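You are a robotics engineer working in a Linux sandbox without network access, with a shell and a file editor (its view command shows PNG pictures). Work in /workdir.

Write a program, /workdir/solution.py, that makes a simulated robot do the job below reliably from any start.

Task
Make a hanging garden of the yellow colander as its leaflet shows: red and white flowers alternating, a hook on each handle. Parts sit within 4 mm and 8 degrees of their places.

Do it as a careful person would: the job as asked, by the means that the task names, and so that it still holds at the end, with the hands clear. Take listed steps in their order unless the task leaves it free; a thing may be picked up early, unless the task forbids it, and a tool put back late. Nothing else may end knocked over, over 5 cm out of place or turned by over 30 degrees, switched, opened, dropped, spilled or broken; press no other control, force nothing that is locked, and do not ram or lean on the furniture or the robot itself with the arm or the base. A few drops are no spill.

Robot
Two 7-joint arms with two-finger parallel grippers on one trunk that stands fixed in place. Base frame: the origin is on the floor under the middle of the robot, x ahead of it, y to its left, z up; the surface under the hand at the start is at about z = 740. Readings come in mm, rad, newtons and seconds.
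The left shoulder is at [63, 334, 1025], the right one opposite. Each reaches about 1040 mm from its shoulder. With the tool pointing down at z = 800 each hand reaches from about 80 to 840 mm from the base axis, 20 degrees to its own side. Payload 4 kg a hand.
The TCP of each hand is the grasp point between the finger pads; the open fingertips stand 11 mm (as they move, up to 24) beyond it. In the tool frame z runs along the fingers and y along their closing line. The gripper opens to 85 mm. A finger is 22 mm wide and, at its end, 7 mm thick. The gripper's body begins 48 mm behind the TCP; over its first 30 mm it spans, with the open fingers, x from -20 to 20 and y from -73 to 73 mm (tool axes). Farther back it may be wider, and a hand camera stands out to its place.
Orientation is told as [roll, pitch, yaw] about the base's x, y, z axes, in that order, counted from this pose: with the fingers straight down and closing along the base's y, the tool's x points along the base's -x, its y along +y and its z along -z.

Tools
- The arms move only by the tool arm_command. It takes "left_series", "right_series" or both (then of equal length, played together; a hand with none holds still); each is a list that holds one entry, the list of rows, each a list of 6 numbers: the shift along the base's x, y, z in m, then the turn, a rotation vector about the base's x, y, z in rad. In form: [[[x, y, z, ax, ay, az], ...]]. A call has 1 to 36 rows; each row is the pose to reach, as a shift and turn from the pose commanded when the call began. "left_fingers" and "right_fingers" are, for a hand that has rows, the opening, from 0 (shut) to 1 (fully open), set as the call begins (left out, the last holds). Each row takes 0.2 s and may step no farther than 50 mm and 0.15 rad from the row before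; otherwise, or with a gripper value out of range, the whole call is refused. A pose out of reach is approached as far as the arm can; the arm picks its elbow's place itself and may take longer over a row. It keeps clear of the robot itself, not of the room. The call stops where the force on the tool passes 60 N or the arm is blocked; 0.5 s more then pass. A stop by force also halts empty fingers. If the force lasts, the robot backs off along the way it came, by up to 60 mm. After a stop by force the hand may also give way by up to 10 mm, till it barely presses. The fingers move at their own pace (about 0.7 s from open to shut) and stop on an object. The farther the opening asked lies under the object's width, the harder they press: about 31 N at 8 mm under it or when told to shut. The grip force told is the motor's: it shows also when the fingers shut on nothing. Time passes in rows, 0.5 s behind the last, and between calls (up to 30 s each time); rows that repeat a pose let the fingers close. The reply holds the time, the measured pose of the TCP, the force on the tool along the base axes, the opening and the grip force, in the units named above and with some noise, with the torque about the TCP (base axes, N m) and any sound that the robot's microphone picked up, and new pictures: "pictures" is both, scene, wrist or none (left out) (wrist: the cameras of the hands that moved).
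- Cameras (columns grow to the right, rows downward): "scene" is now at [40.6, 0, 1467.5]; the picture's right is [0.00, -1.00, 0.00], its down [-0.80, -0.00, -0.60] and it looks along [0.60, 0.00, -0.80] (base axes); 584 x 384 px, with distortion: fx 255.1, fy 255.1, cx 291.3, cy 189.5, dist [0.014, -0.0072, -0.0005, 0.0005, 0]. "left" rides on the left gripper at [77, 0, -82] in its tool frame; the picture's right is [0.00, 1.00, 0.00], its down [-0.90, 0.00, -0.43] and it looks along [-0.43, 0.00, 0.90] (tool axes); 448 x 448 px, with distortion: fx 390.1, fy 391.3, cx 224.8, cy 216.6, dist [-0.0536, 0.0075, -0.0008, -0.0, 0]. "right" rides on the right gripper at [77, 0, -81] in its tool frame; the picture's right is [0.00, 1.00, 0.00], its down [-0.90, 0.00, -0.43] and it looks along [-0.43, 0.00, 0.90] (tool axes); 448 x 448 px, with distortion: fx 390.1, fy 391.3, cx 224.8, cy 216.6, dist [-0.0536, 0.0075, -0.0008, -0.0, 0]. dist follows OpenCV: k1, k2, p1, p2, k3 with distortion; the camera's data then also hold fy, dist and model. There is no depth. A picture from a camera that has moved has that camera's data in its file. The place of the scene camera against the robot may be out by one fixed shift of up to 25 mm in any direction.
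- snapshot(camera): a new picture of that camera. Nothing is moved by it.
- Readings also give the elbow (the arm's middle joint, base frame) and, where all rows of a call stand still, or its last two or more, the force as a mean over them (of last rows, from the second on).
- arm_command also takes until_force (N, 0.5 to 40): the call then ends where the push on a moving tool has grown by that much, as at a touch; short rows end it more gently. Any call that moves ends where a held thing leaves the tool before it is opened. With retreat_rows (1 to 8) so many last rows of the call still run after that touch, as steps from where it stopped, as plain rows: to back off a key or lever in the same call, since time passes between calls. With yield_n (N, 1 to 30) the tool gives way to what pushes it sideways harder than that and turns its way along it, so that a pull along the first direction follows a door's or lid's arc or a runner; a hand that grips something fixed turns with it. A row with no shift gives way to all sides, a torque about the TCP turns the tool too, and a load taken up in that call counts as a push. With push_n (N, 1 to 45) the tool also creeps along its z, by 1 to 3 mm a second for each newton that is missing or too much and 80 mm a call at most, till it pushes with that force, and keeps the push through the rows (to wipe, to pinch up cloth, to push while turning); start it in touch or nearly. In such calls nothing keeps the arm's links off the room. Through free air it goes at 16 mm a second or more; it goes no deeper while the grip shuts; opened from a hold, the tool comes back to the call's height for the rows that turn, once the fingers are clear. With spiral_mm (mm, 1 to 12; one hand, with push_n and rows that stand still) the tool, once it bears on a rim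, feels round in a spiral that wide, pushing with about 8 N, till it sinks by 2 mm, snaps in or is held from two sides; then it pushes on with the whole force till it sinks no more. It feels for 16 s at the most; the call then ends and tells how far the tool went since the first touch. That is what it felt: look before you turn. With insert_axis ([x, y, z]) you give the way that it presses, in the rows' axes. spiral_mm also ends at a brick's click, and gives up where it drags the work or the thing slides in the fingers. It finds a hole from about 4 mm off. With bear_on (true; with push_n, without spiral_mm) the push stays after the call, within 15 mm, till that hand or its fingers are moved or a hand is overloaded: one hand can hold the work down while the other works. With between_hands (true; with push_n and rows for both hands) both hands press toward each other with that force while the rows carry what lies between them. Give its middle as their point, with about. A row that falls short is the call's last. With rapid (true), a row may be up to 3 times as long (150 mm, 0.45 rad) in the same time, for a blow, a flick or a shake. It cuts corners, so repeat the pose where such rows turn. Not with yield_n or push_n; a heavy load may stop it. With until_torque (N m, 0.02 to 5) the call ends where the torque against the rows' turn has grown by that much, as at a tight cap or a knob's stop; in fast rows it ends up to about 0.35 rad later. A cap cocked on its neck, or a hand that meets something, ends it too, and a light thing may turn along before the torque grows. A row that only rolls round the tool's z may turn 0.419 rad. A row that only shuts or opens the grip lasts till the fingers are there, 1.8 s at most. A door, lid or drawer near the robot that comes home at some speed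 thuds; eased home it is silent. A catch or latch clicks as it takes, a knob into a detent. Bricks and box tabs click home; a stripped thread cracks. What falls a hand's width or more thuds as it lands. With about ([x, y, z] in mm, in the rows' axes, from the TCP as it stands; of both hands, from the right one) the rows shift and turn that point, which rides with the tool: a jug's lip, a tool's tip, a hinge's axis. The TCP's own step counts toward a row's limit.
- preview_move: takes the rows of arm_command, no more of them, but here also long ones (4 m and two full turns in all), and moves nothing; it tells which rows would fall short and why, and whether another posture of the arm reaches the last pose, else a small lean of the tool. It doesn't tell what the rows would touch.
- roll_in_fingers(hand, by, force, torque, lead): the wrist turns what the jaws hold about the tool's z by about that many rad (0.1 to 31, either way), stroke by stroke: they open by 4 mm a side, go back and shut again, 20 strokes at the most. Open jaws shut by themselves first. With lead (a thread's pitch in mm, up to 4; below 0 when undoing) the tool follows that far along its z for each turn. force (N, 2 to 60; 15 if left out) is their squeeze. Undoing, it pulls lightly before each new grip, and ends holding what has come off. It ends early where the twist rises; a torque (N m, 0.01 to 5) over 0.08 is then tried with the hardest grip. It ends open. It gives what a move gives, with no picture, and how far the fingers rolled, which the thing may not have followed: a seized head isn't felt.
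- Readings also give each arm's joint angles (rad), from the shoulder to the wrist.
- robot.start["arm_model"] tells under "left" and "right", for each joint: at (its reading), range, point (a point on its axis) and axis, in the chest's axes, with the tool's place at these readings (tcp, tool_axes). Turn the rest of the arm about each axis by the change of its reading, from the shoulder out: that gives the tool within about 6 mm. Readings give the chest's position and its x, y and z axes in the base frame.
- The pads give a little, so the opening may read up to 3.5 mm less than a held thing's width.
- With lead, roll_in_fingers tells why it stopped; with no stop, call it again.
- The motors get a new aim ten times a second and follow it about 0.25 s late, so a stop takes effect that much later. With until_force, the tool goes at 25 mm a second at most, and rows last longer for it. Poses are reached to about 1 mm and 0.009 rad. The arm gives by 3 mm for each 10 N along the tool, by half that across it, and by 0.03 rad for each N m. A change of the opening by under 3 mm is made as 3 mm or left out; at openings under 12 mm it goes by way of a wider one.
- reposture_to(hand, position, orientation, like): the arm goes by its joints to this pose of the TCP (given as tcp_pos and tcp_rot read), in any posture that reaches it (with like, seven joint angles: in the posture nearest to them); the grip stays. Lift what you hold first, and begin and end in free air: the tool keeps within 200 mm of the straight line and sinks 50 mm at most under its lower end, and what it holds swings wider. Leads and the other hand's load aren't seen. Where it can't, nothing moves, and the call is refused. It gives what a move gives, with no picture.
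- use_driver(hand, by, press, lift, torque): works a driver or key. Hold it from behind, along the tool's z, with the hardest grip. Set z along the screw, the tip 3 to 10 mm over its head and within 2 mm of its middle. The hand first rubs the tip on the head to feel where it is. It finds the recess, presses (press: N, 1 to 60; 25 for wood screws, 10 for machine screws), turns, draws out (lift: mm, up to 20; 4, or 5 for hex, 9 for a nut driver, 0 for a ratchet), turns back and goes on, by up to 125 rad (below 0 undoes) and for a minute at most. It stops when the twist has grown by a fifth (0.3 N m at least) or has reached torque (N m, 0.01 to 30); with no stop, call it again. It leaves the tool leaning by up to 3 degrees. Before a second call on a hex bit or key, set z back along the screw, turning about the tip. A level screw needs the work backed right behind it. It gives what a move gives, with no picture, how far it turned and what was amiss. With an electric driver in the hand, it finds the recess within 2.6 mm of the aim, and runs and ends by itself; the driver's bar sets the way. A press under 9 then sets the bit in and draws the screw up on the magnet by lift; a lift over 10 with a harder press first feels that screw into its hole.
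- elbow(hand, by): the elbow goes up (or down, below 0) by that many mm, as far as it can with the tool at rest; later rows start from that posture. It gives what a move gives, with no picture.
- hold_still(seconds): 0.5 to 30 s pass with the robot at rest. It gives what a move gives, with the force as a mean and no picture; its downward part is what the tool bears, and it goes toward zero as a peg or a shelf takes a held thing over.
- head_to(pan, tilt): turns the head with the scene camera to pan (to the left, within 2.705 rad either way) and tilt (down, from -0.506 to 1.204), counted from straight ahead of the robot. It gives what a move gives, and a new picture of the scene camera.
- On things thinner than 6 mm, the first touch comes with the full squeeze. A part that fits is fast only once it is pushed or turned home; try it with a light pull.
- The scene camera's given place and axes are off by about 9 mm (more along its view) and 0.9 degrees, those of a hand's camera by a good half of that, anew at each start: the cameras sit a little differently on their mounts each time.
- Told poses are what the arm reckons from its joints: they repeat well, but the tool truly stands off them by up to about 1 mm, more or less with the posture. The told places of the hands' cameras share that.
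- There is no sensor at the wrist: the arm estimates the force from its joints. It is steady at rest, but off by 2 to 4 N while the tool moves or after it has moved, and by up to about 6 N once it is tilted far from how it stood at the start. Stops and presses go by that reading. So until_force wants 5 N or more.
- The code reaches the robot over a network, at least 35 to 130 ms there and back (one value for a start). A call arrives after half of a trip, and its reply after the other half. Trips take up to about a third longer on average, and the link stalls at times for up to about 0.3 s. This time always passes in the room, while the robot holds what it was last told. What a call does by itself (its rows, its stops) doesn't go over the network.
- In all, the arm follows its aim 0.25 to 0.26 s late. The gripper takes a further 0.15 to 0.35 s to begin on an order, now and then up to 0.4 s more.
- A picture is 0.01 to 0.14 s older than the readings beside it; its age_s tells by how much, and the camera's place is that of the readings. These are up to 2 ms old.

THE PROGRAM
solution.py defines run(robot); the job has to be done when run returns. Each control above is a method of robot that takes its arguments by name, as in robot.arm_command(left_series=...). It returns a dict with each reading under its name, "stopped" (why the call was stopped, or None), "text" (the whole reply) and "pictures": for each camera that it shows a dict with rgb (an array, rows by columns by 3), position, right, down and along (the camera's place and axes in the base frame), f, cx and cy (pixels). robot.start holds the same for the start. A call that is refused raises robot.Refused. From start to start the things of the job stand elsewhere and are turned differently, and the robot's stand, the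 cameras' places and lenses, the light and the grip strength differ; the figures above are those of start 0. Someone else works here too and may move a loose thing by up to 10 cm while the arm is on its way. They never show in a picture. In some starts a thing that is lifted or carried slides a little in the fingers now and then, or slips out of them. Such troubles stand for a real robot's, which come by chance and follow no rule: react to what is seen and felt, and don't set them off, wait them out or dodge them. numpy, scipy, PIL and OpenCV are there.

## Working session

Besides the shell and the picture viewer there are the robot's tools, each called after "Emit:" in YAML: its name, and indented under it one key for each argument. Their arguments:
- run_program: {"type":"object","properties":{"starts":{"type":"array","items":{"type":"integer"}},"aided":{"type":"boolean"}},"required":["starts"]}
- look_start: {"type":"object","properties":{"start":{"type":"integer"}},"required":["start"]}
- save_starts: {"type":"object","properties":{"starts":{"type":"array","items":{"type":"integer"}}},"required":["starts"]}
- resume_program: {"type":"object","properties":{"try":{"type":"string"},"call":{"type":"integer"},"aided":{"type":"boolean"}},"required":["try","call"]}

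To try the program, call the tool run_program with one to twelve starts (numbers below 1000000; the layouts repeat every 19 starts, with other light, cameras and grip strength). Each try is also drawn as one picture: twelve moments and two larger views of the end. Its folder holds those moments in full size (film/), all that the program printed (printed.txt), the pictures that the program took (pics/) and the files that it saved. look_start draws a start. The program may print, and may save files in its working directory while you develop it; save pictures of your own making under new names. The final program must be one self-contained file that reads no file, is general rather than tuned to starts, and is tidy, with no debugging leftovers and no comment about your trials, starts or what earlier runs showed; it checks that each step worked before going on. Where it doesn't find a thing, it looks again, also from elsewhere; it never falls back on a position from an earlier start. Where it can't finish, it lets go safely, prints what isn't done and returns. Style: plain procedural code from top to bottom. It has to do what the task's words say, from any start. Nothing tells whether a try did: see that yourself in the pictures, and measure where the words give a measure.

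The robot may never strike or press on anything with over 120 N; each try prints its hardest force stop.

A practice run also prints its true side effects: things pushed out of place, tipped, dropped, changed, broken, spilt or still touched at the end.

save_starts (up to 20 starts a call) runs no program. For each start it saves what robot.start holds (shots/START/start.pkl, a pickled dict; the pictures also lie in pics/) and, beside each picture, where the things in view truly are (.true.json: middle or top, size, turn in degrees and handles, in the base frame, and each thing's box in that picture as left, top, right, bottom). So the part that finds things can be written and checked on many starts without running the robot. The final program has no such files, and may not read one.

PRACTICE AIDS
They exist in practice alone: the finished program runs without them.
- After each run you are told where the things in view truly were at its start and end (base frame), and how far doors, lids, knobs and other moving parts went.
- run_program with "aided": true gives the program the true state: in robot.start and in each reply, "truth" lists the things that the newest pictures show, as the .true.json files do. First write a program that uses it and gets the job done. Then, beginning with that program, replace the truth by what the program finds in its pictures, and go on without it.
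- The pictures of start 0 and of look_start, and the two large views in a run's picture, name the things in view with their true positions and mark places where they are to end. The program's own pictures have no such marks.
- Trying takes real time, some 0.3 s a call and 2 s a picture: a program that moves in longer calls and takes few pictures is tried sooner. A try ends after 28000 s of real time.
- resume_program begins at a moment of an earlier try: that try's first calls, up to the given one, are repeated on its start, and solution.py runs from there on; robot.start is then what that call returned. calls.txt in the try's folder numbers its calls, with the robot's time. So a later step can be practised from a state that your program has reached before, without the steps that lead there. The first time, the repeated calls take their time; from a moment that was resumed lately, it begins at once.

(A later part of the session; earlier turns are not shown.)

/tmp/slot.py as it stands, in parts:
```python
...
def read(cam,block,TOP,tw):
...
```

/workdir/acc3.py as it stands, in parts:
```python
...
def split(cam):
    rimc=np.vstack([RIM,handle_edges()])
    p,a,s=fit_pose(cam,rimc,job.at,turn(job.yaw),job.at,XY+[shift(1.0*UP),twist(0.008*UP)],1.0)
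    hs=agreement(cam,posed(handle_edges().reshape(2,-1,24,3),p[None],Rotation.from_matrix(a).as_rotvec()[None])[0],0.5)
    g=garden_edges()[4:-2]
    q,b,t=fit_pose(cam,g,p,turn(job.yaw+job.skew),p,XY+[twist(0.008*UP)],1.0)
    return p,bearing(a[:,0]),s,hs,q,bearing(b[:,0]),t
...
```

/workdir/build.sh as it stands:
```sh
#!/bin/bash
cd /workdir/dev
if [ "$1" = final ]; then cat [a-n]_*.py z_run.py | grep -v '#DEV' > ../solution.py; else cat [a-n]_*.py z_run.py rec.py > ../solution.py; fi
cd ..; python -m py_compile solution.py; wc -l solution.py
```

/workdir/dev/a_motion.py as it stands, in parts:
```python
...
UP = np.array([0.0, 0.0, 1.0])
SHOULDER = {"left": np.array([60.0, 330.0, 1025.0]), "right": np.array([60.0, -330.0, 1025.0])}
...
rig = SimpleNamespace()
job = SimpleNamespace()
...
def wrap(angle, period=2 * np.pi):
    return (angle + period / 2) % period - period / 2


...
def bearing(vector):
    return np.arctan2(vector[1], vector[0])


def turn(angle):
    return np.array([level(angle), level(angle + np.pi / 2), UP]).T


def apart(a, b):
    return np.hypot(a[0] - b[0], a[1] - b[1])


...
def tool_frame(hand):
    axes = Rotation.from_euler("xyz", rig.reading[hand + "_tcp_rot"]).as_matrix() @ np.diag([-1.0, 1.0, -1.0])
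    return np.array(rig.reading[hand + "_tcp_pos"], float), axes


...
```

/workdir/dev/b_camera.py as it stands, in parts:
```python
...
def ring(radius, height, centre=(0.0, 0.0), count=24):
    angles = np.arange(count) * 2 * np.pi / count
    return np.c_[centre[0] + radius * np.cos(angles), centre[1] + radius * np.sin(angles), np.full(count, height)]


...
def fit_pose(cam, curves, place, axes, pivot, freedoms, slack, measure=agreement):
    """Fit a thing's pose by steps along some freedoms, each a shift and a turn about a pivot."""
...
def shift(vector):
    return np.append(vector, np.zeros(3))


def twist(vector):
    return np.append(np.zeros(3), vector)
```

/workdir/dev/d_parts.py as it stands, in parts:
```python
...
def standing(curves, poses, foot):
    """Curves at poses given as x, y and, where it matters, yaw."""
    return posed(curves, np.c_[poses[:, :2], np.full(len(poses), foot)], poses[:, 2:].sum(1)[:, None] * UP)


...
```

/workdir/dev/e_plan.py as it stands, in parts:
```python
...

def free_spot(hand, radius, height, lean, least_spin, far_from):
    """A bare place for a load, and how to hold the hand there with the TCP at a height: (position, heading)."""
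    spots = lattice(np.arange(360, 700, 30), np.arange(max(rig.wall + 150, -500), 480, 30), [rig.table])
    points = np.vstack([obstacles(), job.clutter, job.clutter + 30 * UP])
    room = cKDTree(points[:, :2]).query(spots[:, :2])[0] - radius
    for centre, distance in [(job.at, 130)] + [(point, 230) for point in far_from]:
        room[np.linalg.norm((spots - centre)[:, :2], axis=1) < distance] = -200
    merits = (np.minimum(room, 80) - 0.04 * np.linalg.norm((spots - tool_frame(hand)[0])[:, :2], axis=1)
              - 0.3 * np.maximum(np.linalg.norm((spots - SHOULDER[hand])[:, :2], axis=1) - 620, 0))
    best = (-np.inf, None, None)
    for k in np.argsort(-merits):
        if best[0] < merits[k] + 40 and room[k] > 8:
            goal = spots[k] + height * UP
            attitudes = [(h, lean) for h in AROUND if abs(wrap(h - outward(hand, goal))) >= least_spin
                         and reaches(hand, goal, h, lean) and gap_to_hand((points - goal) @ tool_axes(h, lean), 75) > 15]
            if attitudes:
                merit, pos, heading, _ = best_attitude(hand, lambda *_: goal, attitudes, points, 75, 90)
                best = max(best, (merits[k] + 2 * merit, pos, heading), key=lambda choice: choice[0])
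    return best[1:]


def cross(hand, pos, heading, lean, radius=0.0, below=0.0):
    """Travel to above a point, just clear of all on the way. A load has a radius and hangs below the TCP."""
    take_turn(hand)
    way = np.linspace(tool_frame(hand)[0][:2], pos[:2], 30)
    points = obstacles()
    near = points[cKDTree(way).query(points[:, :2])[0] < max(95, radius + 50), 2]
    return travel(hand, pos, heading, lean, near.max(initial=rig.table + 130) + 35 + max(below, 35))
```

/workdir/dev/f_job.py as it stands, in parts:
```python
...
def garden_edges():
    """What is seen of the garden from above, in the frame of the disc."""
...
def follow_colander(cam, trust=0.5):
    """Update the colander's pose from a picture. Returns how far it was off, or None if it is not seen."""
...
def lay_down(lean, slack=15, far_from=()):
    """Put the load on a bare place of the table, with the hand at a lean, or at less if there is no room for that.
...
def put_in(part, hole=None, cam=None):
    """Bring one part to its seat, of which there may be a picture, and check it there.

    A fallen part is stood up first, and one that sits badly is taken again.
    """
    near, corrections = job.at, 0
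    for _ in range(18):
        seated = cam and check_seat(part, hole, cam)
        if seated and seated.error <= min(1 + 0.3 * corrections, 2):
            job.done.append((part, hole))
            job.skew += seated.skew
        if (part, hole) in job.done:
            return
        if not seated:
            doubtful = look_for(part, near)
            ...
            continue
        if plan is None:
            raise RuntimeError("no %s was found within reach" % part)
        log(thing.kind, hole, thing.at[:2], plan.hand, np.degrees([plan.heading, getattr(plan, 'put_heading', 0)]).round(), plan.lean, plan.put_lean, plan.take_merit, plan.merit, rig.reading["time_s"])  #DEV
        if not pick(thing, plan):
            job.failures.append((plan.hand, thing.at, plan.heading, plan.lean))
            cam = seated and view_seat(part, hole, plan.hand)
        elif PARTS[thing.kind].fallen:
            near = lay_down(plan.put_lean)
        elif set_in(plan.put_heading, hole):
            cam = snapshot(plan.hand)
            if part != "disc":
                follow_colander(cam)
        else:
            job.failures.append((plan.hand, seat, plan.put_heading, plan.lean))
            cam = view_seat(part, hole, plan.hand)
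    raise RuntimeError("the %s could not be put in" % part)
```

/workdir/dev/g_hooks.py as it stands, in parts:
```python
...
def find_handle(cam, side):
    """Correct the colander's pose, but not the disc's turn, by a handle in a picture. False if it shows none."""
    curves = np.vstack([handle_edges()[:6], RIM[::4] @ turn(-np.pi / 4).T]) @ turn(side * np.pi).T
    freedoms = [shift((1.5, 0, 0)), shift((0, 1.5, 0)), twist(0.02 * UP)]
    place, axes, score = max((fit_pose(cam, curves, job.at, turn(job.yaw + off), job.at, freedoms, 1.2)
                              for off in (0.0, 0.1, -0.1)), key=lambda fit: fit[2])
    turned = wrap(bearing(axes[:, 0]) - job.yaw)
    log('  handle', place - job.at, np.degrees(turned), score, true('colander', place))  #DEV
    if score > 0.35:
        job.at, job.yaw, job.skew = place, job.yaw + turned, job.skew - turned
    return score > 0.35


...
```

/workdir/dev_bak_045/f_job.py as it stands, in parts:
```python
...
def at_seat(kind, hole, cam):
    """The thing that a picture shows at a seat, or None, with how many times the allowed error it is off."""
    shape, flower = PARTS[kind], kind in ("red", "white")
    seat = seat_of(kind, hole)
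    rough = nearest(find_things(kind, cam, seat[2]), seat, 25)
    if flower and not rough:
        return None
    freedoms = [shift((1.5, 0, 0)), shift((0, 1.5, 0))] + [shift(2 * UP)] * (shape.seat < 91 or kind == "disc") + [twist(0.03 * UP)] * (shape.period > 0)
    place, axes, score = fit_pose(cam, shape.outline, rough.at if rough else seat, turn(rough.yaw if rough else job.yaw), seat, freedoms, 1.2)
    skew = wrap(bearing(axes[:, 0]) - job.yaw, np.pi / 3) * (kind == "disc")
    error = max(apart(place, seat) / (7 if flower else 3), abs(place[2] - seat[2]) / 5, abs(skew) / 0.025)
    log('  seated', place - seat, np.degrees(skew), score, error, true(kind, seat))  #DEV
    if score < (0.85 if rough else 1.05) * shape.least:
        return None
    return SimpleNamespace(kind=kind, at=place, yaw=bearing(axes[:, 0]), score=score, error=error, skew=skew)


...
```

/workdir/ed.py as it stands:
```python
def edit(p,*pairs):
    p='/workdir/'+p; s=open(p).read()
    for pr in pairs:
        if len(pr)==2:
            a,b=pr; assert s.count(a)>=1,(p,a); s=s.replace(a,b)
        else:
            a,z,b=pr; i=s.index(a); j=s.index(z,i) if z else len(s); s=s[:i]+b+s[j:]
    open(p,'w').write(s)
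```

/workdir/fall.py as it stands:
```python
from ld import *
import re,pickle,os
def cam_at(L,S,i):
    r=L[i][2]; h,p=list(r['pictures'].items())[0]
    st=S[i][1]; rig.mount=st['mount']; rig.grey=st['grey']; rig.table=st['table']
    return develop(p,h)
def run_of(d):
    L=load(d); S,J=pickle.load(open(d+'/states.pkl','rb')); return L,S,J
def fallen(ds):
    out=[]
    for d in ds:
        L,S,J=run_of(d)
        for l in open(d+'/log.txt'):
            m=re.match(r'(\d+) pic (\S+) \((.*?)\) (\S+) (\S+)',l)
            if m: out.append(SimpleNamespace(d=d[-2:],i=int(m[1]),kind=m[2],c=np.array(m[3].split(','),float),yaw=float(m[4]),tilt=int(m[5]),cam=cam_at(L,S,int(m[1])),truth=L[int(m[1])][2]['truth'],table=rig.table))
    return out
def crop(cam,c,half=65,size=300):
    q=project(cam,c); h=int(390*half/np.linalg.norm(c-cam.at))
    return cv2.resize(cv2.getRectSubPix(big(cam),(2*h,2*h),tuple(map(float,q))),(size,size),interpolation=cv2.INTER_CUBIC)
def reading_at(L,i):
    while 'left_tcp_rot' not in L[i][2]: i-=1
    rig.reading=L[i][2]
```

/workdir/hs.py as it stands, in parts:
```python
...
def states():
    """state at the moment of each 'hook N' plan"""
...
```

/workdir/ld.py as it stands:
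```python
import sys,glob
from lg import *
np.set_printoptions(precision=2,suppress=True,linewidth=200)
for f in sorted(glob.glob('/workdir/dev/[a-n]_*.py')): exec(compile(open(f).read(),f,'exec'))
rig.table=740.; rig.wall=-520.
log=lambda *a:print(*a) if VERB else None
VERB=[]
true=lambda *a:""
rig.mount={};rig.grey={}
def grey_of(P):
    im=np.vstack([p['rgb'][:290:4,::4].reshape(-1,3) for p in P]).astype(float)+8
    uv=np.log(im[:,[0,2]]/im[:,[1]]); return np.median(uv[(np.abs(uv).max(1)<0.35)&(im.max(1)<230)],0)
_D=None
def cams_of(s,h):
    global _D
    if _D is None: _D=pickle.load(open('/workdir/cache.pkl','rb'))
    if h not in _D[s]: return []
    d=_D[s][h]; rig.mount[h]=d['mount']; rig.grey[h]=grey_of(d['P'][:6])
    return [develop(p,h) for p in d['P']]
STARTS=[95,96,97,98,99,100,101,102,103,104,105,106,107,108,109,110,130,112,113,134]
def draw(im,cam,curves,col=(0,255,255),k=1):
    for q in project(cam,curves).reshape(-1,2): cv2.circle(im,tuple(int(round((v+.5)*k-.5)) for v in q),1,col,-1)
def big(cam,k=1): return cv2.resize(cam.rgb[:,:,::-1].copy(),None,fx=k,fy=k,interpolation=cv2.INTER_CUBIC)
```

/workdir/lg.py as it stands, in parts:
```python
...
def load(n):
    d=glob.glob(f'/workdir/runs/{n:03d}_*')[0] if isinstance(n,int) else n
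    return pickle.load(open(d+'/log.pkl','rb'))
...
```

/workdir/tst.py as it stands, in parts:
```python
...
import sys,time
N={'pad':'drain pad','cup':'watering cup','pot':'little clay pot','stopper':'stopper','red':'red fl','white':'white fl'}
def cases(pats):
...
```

View /tmp/a.png

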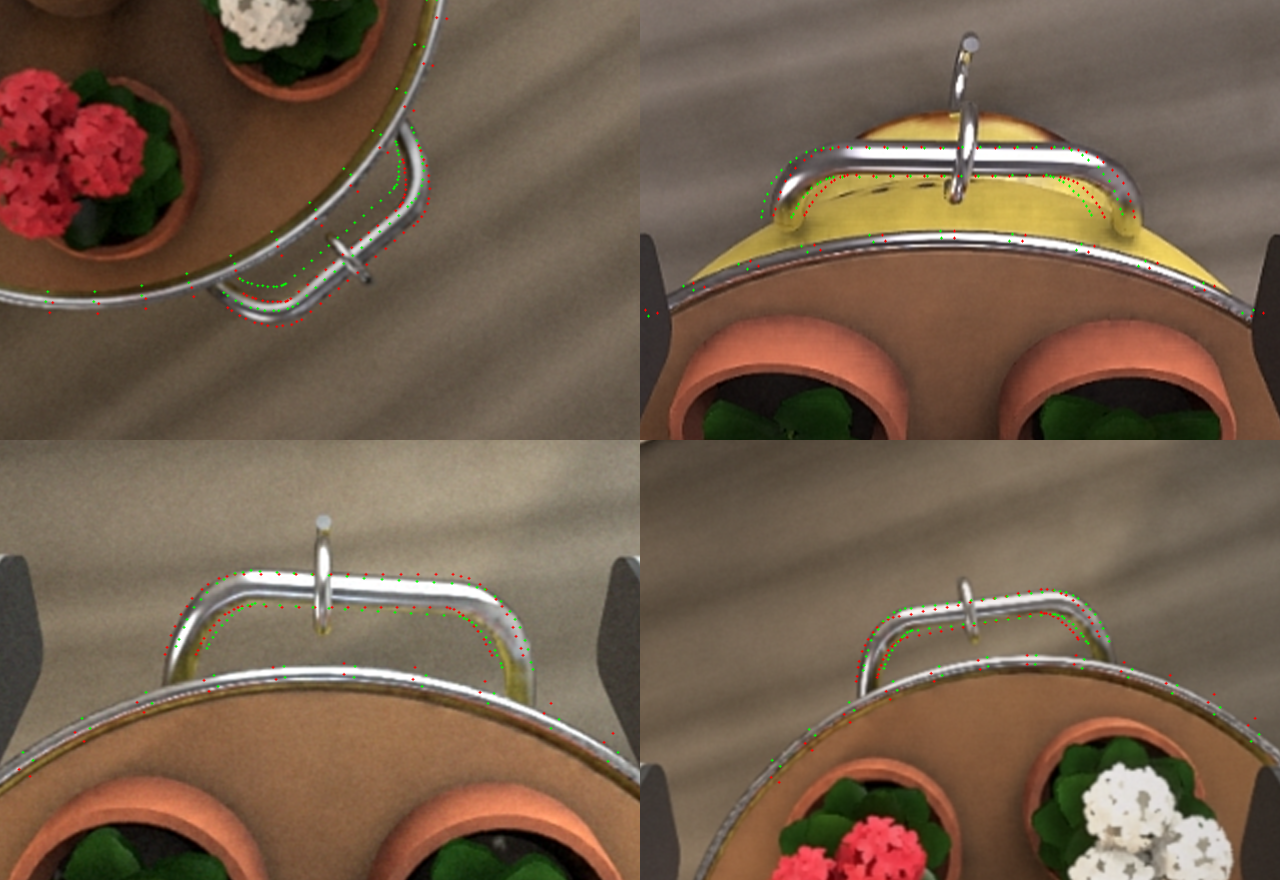

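```bash
cd /workdir && python - <<'E'
from ed import edit
edit('dev/g_hooks.py',
('''    freedoms = [shift((1.5, 0, 0)), shift((0, 1.5, 0)), twist(0.02 * UP)]
    place, axes, score = max((fit_pose(cam, curves, job.at, turn(job.yaw + off), job.at, freedoms, 1.2)
                              for off in (0.0, 0.1, -0.1)), key=lambda fit: fit[2])
    turned = wrap(bearing(axes[:, 0]) - job.yaw)
''','''    fits = {turned: fit_pose(cam, curves, job.at, turn(job.yaw + turned), job.at, [shift((1.5, 0, 0)), shift((0, 1.5, 0))], 1.2)
            for turned in 0.02 * np.arange(-7, 8)}
    turned = max(fits, key=lambda turned: fits[turned][2] + 0.05 * (turned == 0))
    place, _, score = fits[turned]
'''))
E
time python thy2.py; python - <<'E'
import pickle,numpy as np
rows=pickle.load(open('/workdir/thy.pkl','rb'))
A=np.array([r[2:] for r in rows],float)
print(np.unique(A[:,4].round(1),return_counts=True))
E
```

```text
436 old ok 374 new ok 386.0
new-old mean [-0.04 -0.13 -0.07] sd [0.38 2.67 0.95]
70 truth old/new mean [-0.42  1.67 -0.38  0.51] rms [1.13 4.4  1.08 1.44] max [ 3.05 17.58  2.7   3.2 ]
033_start20 707 [  0.25   1.    -0.68 -19.99  -5.73  -0.19  17.58  -0.87  -2.41    nan    nan]
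033_start20 721 [ 0.4   1.    1.82 -3.16 -2.29 -3.05  2.09 -1.23 -1.07   nan   nan]
033_start20 751 [  0.26   1.     0.23 -18.49  -5.73   0.53  17.39   0.76  -1.11  -1.     0.5 ]
033_start20 753 [  0.26   1.     0.03 -18.45  -5.73   0.53  17.39   0.56  -1.06  -1.     0.41]
033_start20 755 [  0.29   1.    -0.16 -18.66  -5.73   0.53  17.39   0.37  -1.27  -1.     0.97]
037_start59 720 [ 0.38  1.   -0.42 -8.91 -3.44   nan   nan   nan   nan   nan   nan]
037_start59 734 [ 0.37  1.   -0.65 -3.41 -3.44   nan   nan   nan   nan  5.3   8.67]
037_start59 787 [  0.26   1.    -0.54 -17.34  -4.58    nan    nan    nan    nan    nan    nan]
037_start59 803 [ 0.39  1.    0.26 -3.35 -4.58   nan   nan   nan   nan   nan   nan]
037_start59 830 [ 0.32  1.   -1.59 -9.33 -3.44   nan   nan   nan   nan  5.6   3.68]
037_start59 832 [ 0.34  1.   -0.86 -6.73 -2.29   nan   nan   nan   nan  6.2   0.5 ]
077_start175 684 [ 0.34  1.   -2.78 11.1   4.58   nan   nan   nan   nan -1.    0.41]
077_start175 686 [ 0.31  1.   -2.52 10.98  4.58   nan   nan   nan   nan -1.    0.  ]
077_start175 688 [0.37 1.   1.36 4.63 4.58  nan  nan  nan  nan 4.4  0.22]
077_start175 690 [ 0.27  1.   -3.63 16.91  4.58   nan   nan   nan   nan -1.    1.24]
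077_start175 692 [ 0.26  1.   -3.5  16.64  4.58   nan   nan   nan   nan -1.    0.63]
077_start175 694 [ 0.26  1.   -3.49 17.05  4.58   nan   nan   nan   nan -1.    1.24]
(array([-5.7, -4.6, -3.4, -2.3, -1.1,  0. ,  1.1,  4.6]), array([  4,   3,   4,   3,   6, 406,   4,   6]))
real	1m58.622s
user	3m41.319s
sys	0m2.467s
```

```bash
cd /workdir && cat > tdr.py <<'E'
from fall import *
import sys,copy
from multiprocessing import Pool
def one(d):
    try: L,S,J=run_of(d)
    except Exception: return None
    seq=[]; st=None
    for l in open(d+'/log.txt'):
        m=re.match(r'(\d+)\s+garden ',l)
        if not m or int(m[1]) not in S: continue
        i=int(m[1]); cam=cam_at(L,S,i); j=copy.deepcopy(S[i][0]); vars(job).update(j)
        if st is None: y0=j['yaw']
        else: job.yaw=st
        off=follow_colander(cam); st=job.yaw
        seq.append((np.degrees(job.yaw-y0),np.degrees(j['yaw']-y0),len(j['done'])))
    if len(seq)<20: return None
    A=np.array(seq); q=A[np.linspace(0,len(A)-1,7).astype(int)]
    return d[5:],q[:,0].round(1),q[:,1].round(1)
if __name__=='__main__':
    ds=[d for a in sys.argv[1:] for d in sorted(glob.glob('runs/'+a)) if os.path.exists(d+'/states.pkl')]
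    with Pool(2) as p:
        for r in p.imap(one,ds):
            if r: print(*r)
E
time python tdr.py 033_start20 033_start27 033_start33 037_start59 '046*' '065*' '072*' '075*' 077_start175
```

```text
033_start20 [0.  1.1 2.5 3.  3.  3.2 3. ] [0.  0.9 2.2 2.9 3.  3.2 3.2]
033_start27 [-0.   0.2  1.7  2.8  3.1  3.4  1.8] [0.  0.1 1.3 2.6 3.  3.4 1.9]
033_start33 [0.1 0.3 0.5 1.2 1.3 1.5 1.2] [0.  0.2 0.5 1.1 1.3 1.3 0.8]
037_start59 [-0.   0.  -0.1  0.5  0.1 -0.2  0.2] [ 0.   0.1  0.1  0.4  0.1 -0.1  0.3]
046_start62 [ 0.1 -0.1 -0.1 -0.2 -0.1  0.1 -0.1] [ 0.  -0.1 -0.2 -0.2 -0.1 -0.1  0.1]
046_start63 [-0.  -0.   0.   0.3  0.2  0.4  0.3] [ 0.  -0.  -0.   0.2  0.2  0.4  0.4]
046_start64 [ 0.  -0.1  0.2  0.5  0.5  0.6  1. ] [ 0.  -0.1  0.   0.4  0.5  0.6  0.7]
046_start65 [ 0.   0.  -0.  -0.2 -0.1  0.2  0.4] [ 0.   0.1  0.  -0.1 -0.2  0.2  0.1]
046_start66 [0.1 0.2 0.5 0.7 0.6 0.3 0.4] [0.  0.1 0.3 0.7 0.7 0.6 0.2]
046_start67 [-0.1  0.1  0.1  0.3  0.2  0.2  0.1] [ 0.   0.1  0.1  0.2  0.1  0.2 -0.1]
046_start68 [ 0.  -0.2 -0.1 -0.1  0.4  0.6  0. ] [ 0.  -0.2 -0.1 -0.1 -0.   0.6  0.1]
046_start69 [ 0.  -0.  -0.1 -0.1  0.1  0.4  1.1] [ 0.  -0.1 -0.2 -0.1 -0.   0.3  0.5]
046_start70 [ 0.1  0.1  0.1  0.2 -0.1 -0.1  0.1] [ 0.   0.1  0.2  0.2  0.1 -0.   0.4]
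046_start71 [ 0.  -0.2  0.1  0.2  0.3  0.5  0.2] [ 0.  -0.1 -0.   0.2  0.3  0.5  0.2]
046_start72 [ 0.   0.1 -0.   0.   0.2  0.4  0.8] [ 0.   0.  -0.   0.   0.2  0.2  0.3]
046_start74 [-0.1  0.   0.2  0.4 -1.5 -0.2  0.3] [ 0.   0.   0.2  0.5 -1.8 -0.4  0.1]
065_start119 [ 0.  -0.  -0.1 -0.1 -0.   0.1  0.2] [ 0.   0.   0.  -0.1 -0.   0.   0.1]
065_start120 [-0.1 -0.1 -0.1 -0.1 -0.   0.   0. ] [ 0.  -0.1 -0.1 -0.1 -0.1 -0.1  0. ]
065_start123 [-0.2 -0.1 -0.   0.1  0.4  0.5  0.7] [ 0.  -0.2 -0.1  0.1  0.3  0.5  0.6]
065_start124 [ 0.   0.   0.1  0.1 -0.   0.   0.1] [ 0.   0.   0.   0.1 -0.   0.  -0. ]
072_start157 [-0.1  0.   0.   0.3  0.1  0.4  0.8] [ 0.   0.  -0.2  0.2  0.3  0.4  0.3]
072_start163 [ 0.  -0.   0.2  0.4  0.4  0.2  0. ] [ 0.  -0.   0.1  0.3  0.4  0.2  0.2]
075_start156 [ 0.  -0.   0.   0.3  0.8  0.6  0.2] [ 0.  -0.   0.2  0.2  0.6  0.7  0.4]
075_start159 [0.1 0.  0.2 0.5 0.2 0.1 0.2] [0.  0.  0.2 0.5 0.4 0.3 0.3]
075_start161 [ 0.   0.   0.   0.2  0.1  0.  -0.1] [ 0.   0.1  0.   0.1  0.1 -0.  -0. ]
077_start175 [ 0.  -0.1  0.  -0.   0.2  0.9 -5.2] [ 0.  -0.  -0.   0.1  0.3  0.9 -4.5]
real	1m20.213s
user	2m26.305s
sys	0m9.653s
```

```bash
cd /workdir && cat > tv2.py <<'E'
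from fall import *
import copy,sys
ims=[]
for d in sys.argv[1:]:
    L,S,J=run_of('runs/'+d)
    G=[int(l.split()[0]) for l in open('runs/'+d+'/log.txt') if ' garden ' in l]
    print(d,[l.split('garden')[1].strip() for l in open('runs/'+d+'/log.txt') if ' garden ' in l][4:22])
    for i in (G[10],G[18],G[-1]):
        cam=cam_at(L,S,i); j=S[i][0]; vars(job).update(copy.deepcopy(j)); im=big(cam)
        T=L[i][2].get('truth') or []
        print(i,[(t['name'][:5],t['centre'][:2],t['yaw']) for t in T if 'cork' in t['name'] or 'colander' in t['name']],np.degrees(j['yaw']+j['skew']))
        for t in T:
            if 'clay pot' in t['name'] and t['centre'][2]>800: draw(im,cam,ring(27,t['centre'][2]+27,t['centre'][:2],40),(0,255,0))
        draw(im,cam,standing(garden_edges(),np.array([(*j['at'][:2],j['yaw']+j['skew'])]),rig.table)[0],(255,255,0))
        cv2.putText(im,str(i),(5,20),0,0.7,(0,0,255),2); ims.append(im)
cv2.imwrite('/tmp/a.png',np.vstack([np.hstack(ims[k:k+3]) for k in range(0,len(ims),3)]))
E
python tv2.py 033_start20 033_start27
```

```text
033_start20 ['[0.3 -2.2] 1.62 0.18', '[0.2 -2.3] 1.73 0.27', '[2.7 0.2] 0.89 0.27', '[2.2 0.0] 0.67 0.19', '[2.6 0.3] 0.80 0.27', '[-3.6 -0.7] 0.60 0.36', '[-2.3 0.0] 0.37 0.30', '[-1.6 -0.7] 0.89 0.34', '[5.3 3.4] 0.62 0.26', '[0.1 0.1] -0.24 0.26', '[0.0 -1.0] 0.16 0.21', '[0.1 -0.5] 0.47 0.29', '[-6.0 -0.8] 0.24 0.22', '[-0.4 0.3] -0.09 0.22', '[0.8 -0.5] 0.70 0.17', '[0.6 0.0] 0.25 0.21', '[2.6 -2.0] 0.47 0.39', '[1.3 -0.6] 0.35 0.41']
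304 [('yello', [546.0, 30.0], -81.0), ('cork ', [546.0, 30.0], 99.0)] 100.86393474878453
359 [('yello', [546.0, 30.0], -81.0), ('cork ', [547.0, 29.0], 99.0)] 102.10804569389697
742 [('yello', [546.0, 30.0], -81.0), ('cork ', [547.0, 29.0], 99.0)] 102.77497291607797
033_start27 ['[0.1 -0.1] 0.00 0.56', '[0.0 0.0] 0.10 0.61', '[-0.6 0.3] 0.00 0.40', '[0.1 -0.2] 0.19 0.30', '[-0.2 0.0] 0.10 0.37', '[-0.7 -2.5] 2.03 0.29', '[0.2 -1.9] 1.18 0.18', '[0.0 -2.1] 1.43 0.27', '[3.0 1.3] 1.15 0.28', '[2.0 0.8] 0.98 0.20', '[2.5 0.6] 0.86 0.28', '[-3.1 -0.5] 0.62 0.35', '[-2.4 -0.4] 0.28 0.24', '[-2.5 -0.1] 0.26 0.30', '[0.3 5.1] 0.90 0.23', '[0.6 3.6] 0.41 0.18', '[0.2 2.9] 1.27 0.22', '[-0.7 -0.5] 0.96 0.36']
236 [('yello', [565.0, 90.0], -92.0), ('cork ', [565.0, 89.0], -32.0)] 88.02761658222965
314 [('yello', [565.0, 90.0], -92.0), ('cork ', [565.0, 90.0], -32.0)] 89.1571357187441
604 [('yello', [565.0, 90.0], -92.0), ('cork ', [564.0, 89.0], -32.0)] 89.22842132388145
```

View /tmp/a.png

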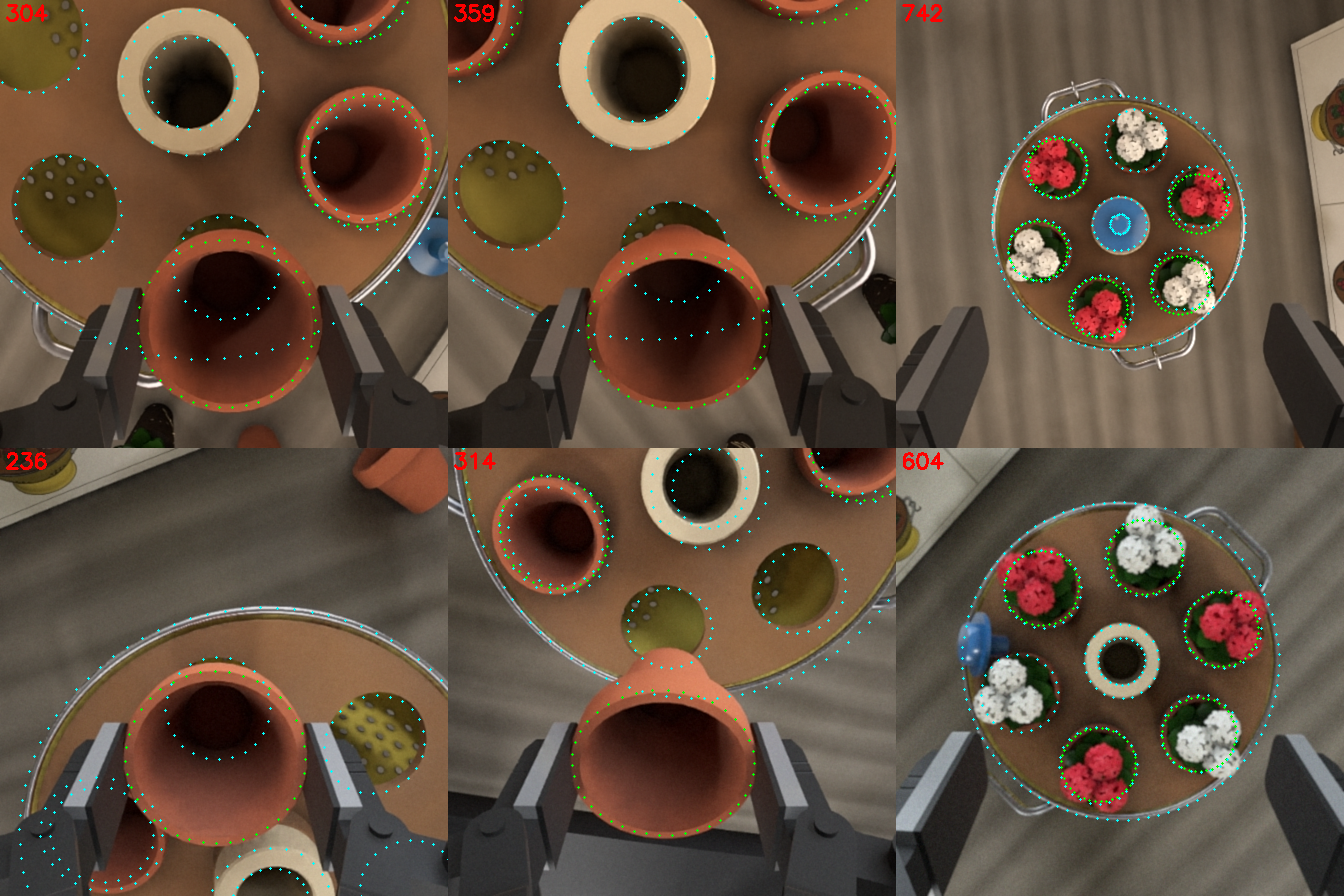

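```bash
cd /workdir && python - <<'E'
from ed import edit
edit('dev/e_plan.py',
('''    """A bare place for a load, and how to hold the hand there with the TCP at a height: (position, heading)."""
''','''    """A bare place for a load, far from some points if it can be, with the TCP at a height: (position, heading)."""
'''),
('''    for centre, distance in [(job.at, 130)] + [(point, 230) for point in far_from]:
        room[np.linalg.norm((spots - centre)[:, :2], axis=1) < distance] = -200
    merits = (np.minimum(room, 80) - 0.04 * np.linalg.norm((spots - tool_frame(hand)[0])[:, :2], axis=1)
              - 0.3 * np.maximum(np.linalg.norm((spots - SHOULDER[hand])[:, :2], axis=1) - 620, 0))
''','''    room[apart(spots.T, job.at) < 130] = -200
    merits = (np.minimum(room, 80) - 0.04 * apart(spots.T, tool_frame(hand)[0])
              - 0.3 * np.maximum(apart(spots.T, SHOULDER[hand]) - 620, 0)
              - sum(120 * (apart(spots.T, point) < 230) for point in far_from))
'''))
edit('dev/f_job.py',
('''    A fallen part is stood up first, and one that sits badly is taken again.
    """
    near, corrections = job.at, 0
''','''    A fallen part is stood up first, or laid in a new place where that can be done. One that sits badly is taken again.
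    """
    near, corrections, laid_at = job.at, 0, []
'''),
('''            near = lay_down(plan.put_lean)
''','''            near = lay_down(plan.put_lean, far_from=laid_at if plan.put_lean == plan.lean else ())
            laid_at.append(near)
'''))
edit('dev/g_hooks.py',
('''    fits = {turned: fit_pose(cam, curves, job.at, turn(job.yaw + turned), job.at, [shift((1.5, 0, 0)), shift((0, 1.5, 0))], 1.2)
            for turned in 0.02 * np.arange(-7, 8)}
''','''    freedoms = [shift((1.5, 0, 0)), shift((0, 1.5, 0))]
    fits = {turned: fit_pose(cam, curves, job.at, turn(job.yaw + turned), job.at, freedoms, 1.2)
            for turned in 0.02 * np.arange(-7, 8)}
'''))
E
diff dev_bak_075/e_plan.py dev/e_plan.py; diff dev_bak_075/f_job.py dev/f_job.py; diff dev_bak_075/g_hooks.py dev/g_hooks.py
cat > tfs.py <<'E'
from fall import *
import copy,time
old={}
src=open('dev_bak_075/e_plan.py').read(); a=src.index('def free_spot'); b=src.index('def cross')
exec(src[a:b].replace('def free_spot','def free_spot_old'),globals())
for d in ('077_start175','075_start156','072_start157'):
    L,S,J=run_of('runs/'+d)
    for i in sorted(S)[30:110:27]:
        j,r=S[i]; vars(job).update(copy.deepcopy(j),leaflet=J['leaflet'],clutter=J['clutter']); vars(rig).update(r); reading_at(L,i)
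        for lean in (0.25,1.3):
            p0=free_spot_old('right',35,30,lean,0,()); p1=free_spot('right',35,30,lean,0,())
            if p1[0] is None: print(d,i,lean,'none',p0); continue
            p2=free_spot('right',35,30,lean,0,[p1[0]]); p3=free_spot_old('right',35,30,lean,0,[p1[0]])
            print(d,i,lean,np.allclose(p0[0],p1[0]) and p0[1]==p1[1],p1[0][:2],p2[0][:2],None if p3[0] is None else p3[0][:2])
E
python tfs.py
L=$(python - <<'E'
from fall import *
import time,copy
L,S,J=run_of('runs/077_start175'); cam=cam_at(L,S,616); vars(job).update(copy.deepcopy(S[616][0])); t=time.process_time(); find_handle(cam,0); print(time.process_time()-t)
E
); echo find_handle seconds $L
```

```text
389c389
<     """A bare place for a load, and how to hold the hand there with the TCP at a height: (position, heading)."""
---
>     """A bare place for a load, far from some points if it can be, with the TCP at a height: (position, heading)."""
393,396c393,396
<     for centre, distance in [(job.at, 130)] + [(point, 230) for point in far_from]:
<         room[np.linalg.norm((spots - centre)[:, :2], axis=1) < distance] = -200
<     merits = (np.minimum(room, 80) - 0.04 * np.linalg.norm((spots - tool_frame(hand)[0])[:, :2], axis=1)
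<               - 0.3 * np.maximum(np.linalg.norm((spots - SHOULDER[hand])[:, :2], axis=1) - 620, 0))
---
>     room[apart(spots.T, job.at) < 130] = -200
>     merits = (np.minimum(room, 80) - 0.04 * apart(spots.T, tool_frame(hand)[0])
>               - 0.3 * np.maximum(apart(spots.T, SHOULDER[hand]) - 620, 0)
>               - sum(120 * (apart(spots.T, point) < 230) for point in far_from))
395c395
<     A fallen part is stood up first, and one that sits badly is taken again.
---
>     A fallen part is stood up first, or laid in a new place where that can be done. One that sits badly is taken again.
397c397
<     near, corrections = job.at, 0
---
>     near, corrections, laid_at = job.at, 0, []
430c430,431
<             near = lay_down(plan.put_lean)
---
>             near = lay_down(plan.put_lean, far_from=laid_at if plan.put_lean == plan.lean else ())
>             laid_at.append(near)
299c299
<     """Shift the colander's place so that a handle lies where a picture shows it. False if it shows none."""
---
>     """Correct the colander's pose, but not the disc's turn, by a handle in a picture. False if it shows none."""
301,303c301,308
<     place, _, score = fit_pose(cam, curves, job.at, turn(job.yaw), job.at, [shift((1.5, 0, 0)), shift((0, 1.5, 0))], 1.2)
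<     log('  handle', place - job.at, score, true('colander', place))  #DEV
<     job.at = place if score > 0.35 else job.at
---
>     freedoms = [shift((1.5, 0, 0)), shift((0, 1.5, 0))]
>     fits = {turned: fit_pose(cam, curves, job.at, turn(job.yaw + turned), job.at, freedoms, 1.2)
>             for turned in 0.02 * np.arange(-7, 8)}
>     turned = max(fits, key=lambda turned: fits[turned][2] + 0.05 * (turned == 0))
>     place, _, score = fits[turned]
>     log('  handle', place - job.at, np.degrees(turned), score, true('colander', place))  #DEV
>     if score > 0.35:
>         job.at, job.yaw, job.skew = place, job.yaw + turned, job.skew - turned
077_start175 124 0.25 True [ 360. -191.] [360. 289.] [360. 289.]
077_start175 124 1.3 none (None, None)
077_start175 261 0.25 True [ 420. -161.] [ 360. -401.] [ 360. -401.]
077_start175 261 1.3 True [420. 409.] [420. 409.] None
077_start175 397 0.25 True [ 420. -401.] [630. -71.] [630. -71.]
077_start175 397 1.3 True [630. -41.] [420. 409.] [420. 409.]
075_start156 118 0.25 True [ 360. -188.] [360. 292.] [360. 292.]
075_start156 118 1.3 none (None, None)
075_start156 251 0.25 True [ 420. -158.] [360. 322.] [360. 322.]
075_start156 251 1.3 True [450. 382.] [450. 382.] None
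075_start156 385 0.25 True [630. -68.] [ 390. -218.] [ 390. -218.]
075_start156 385 1.3 True [ 660. -368.] [630. -38.] [630. -38.]
072_start157 124 0.25 True [ 360. -500.] [360. 190.] [360. 190.]
072_start157 124 1.3 none (None, None)
072_start157 259 0.25 True [ 390. -260.] [ 360. -500.] [ 360. -500.]
072_start157 259 1.3 True [630. 100.] [450. 340.] [450. 340.]
072_start157 396 0.25 True [ 480. -290.] [ 360. -500.] [ 360. -500.]
072_start157 396 1.3 True [ 660. -140.] [630. 100.] [630. 100.]
find_handle seconds 0.5031023799999998
```

```bash
cd /workdir && ./build.sh final && python lint.py 125 && cp solution.py final_081.py && rm -rf dev_bak_081 && cp -r dev dev_bak_081 && diff final_075.py solution.py | wc -l; grep -n "log(\|DEV\|true(" solution.py | head
```

```text
1975 solution.py
long []
42
273:    return np.log(colours[..., [0, 2]] / colours[..., [1]])
359:    change = np.log((cv2.GaussianBlur(cam.rgb, (0, 0), 0.8) + 30.0) / (cv2.GaussianBlur(behind, (0, 0), 0.8) + 30.0))
808:        shade, inside = np.log(sample(cam.bright, pixels) + 1), (np.abs(pixels - 224) < 220).all(2)
```

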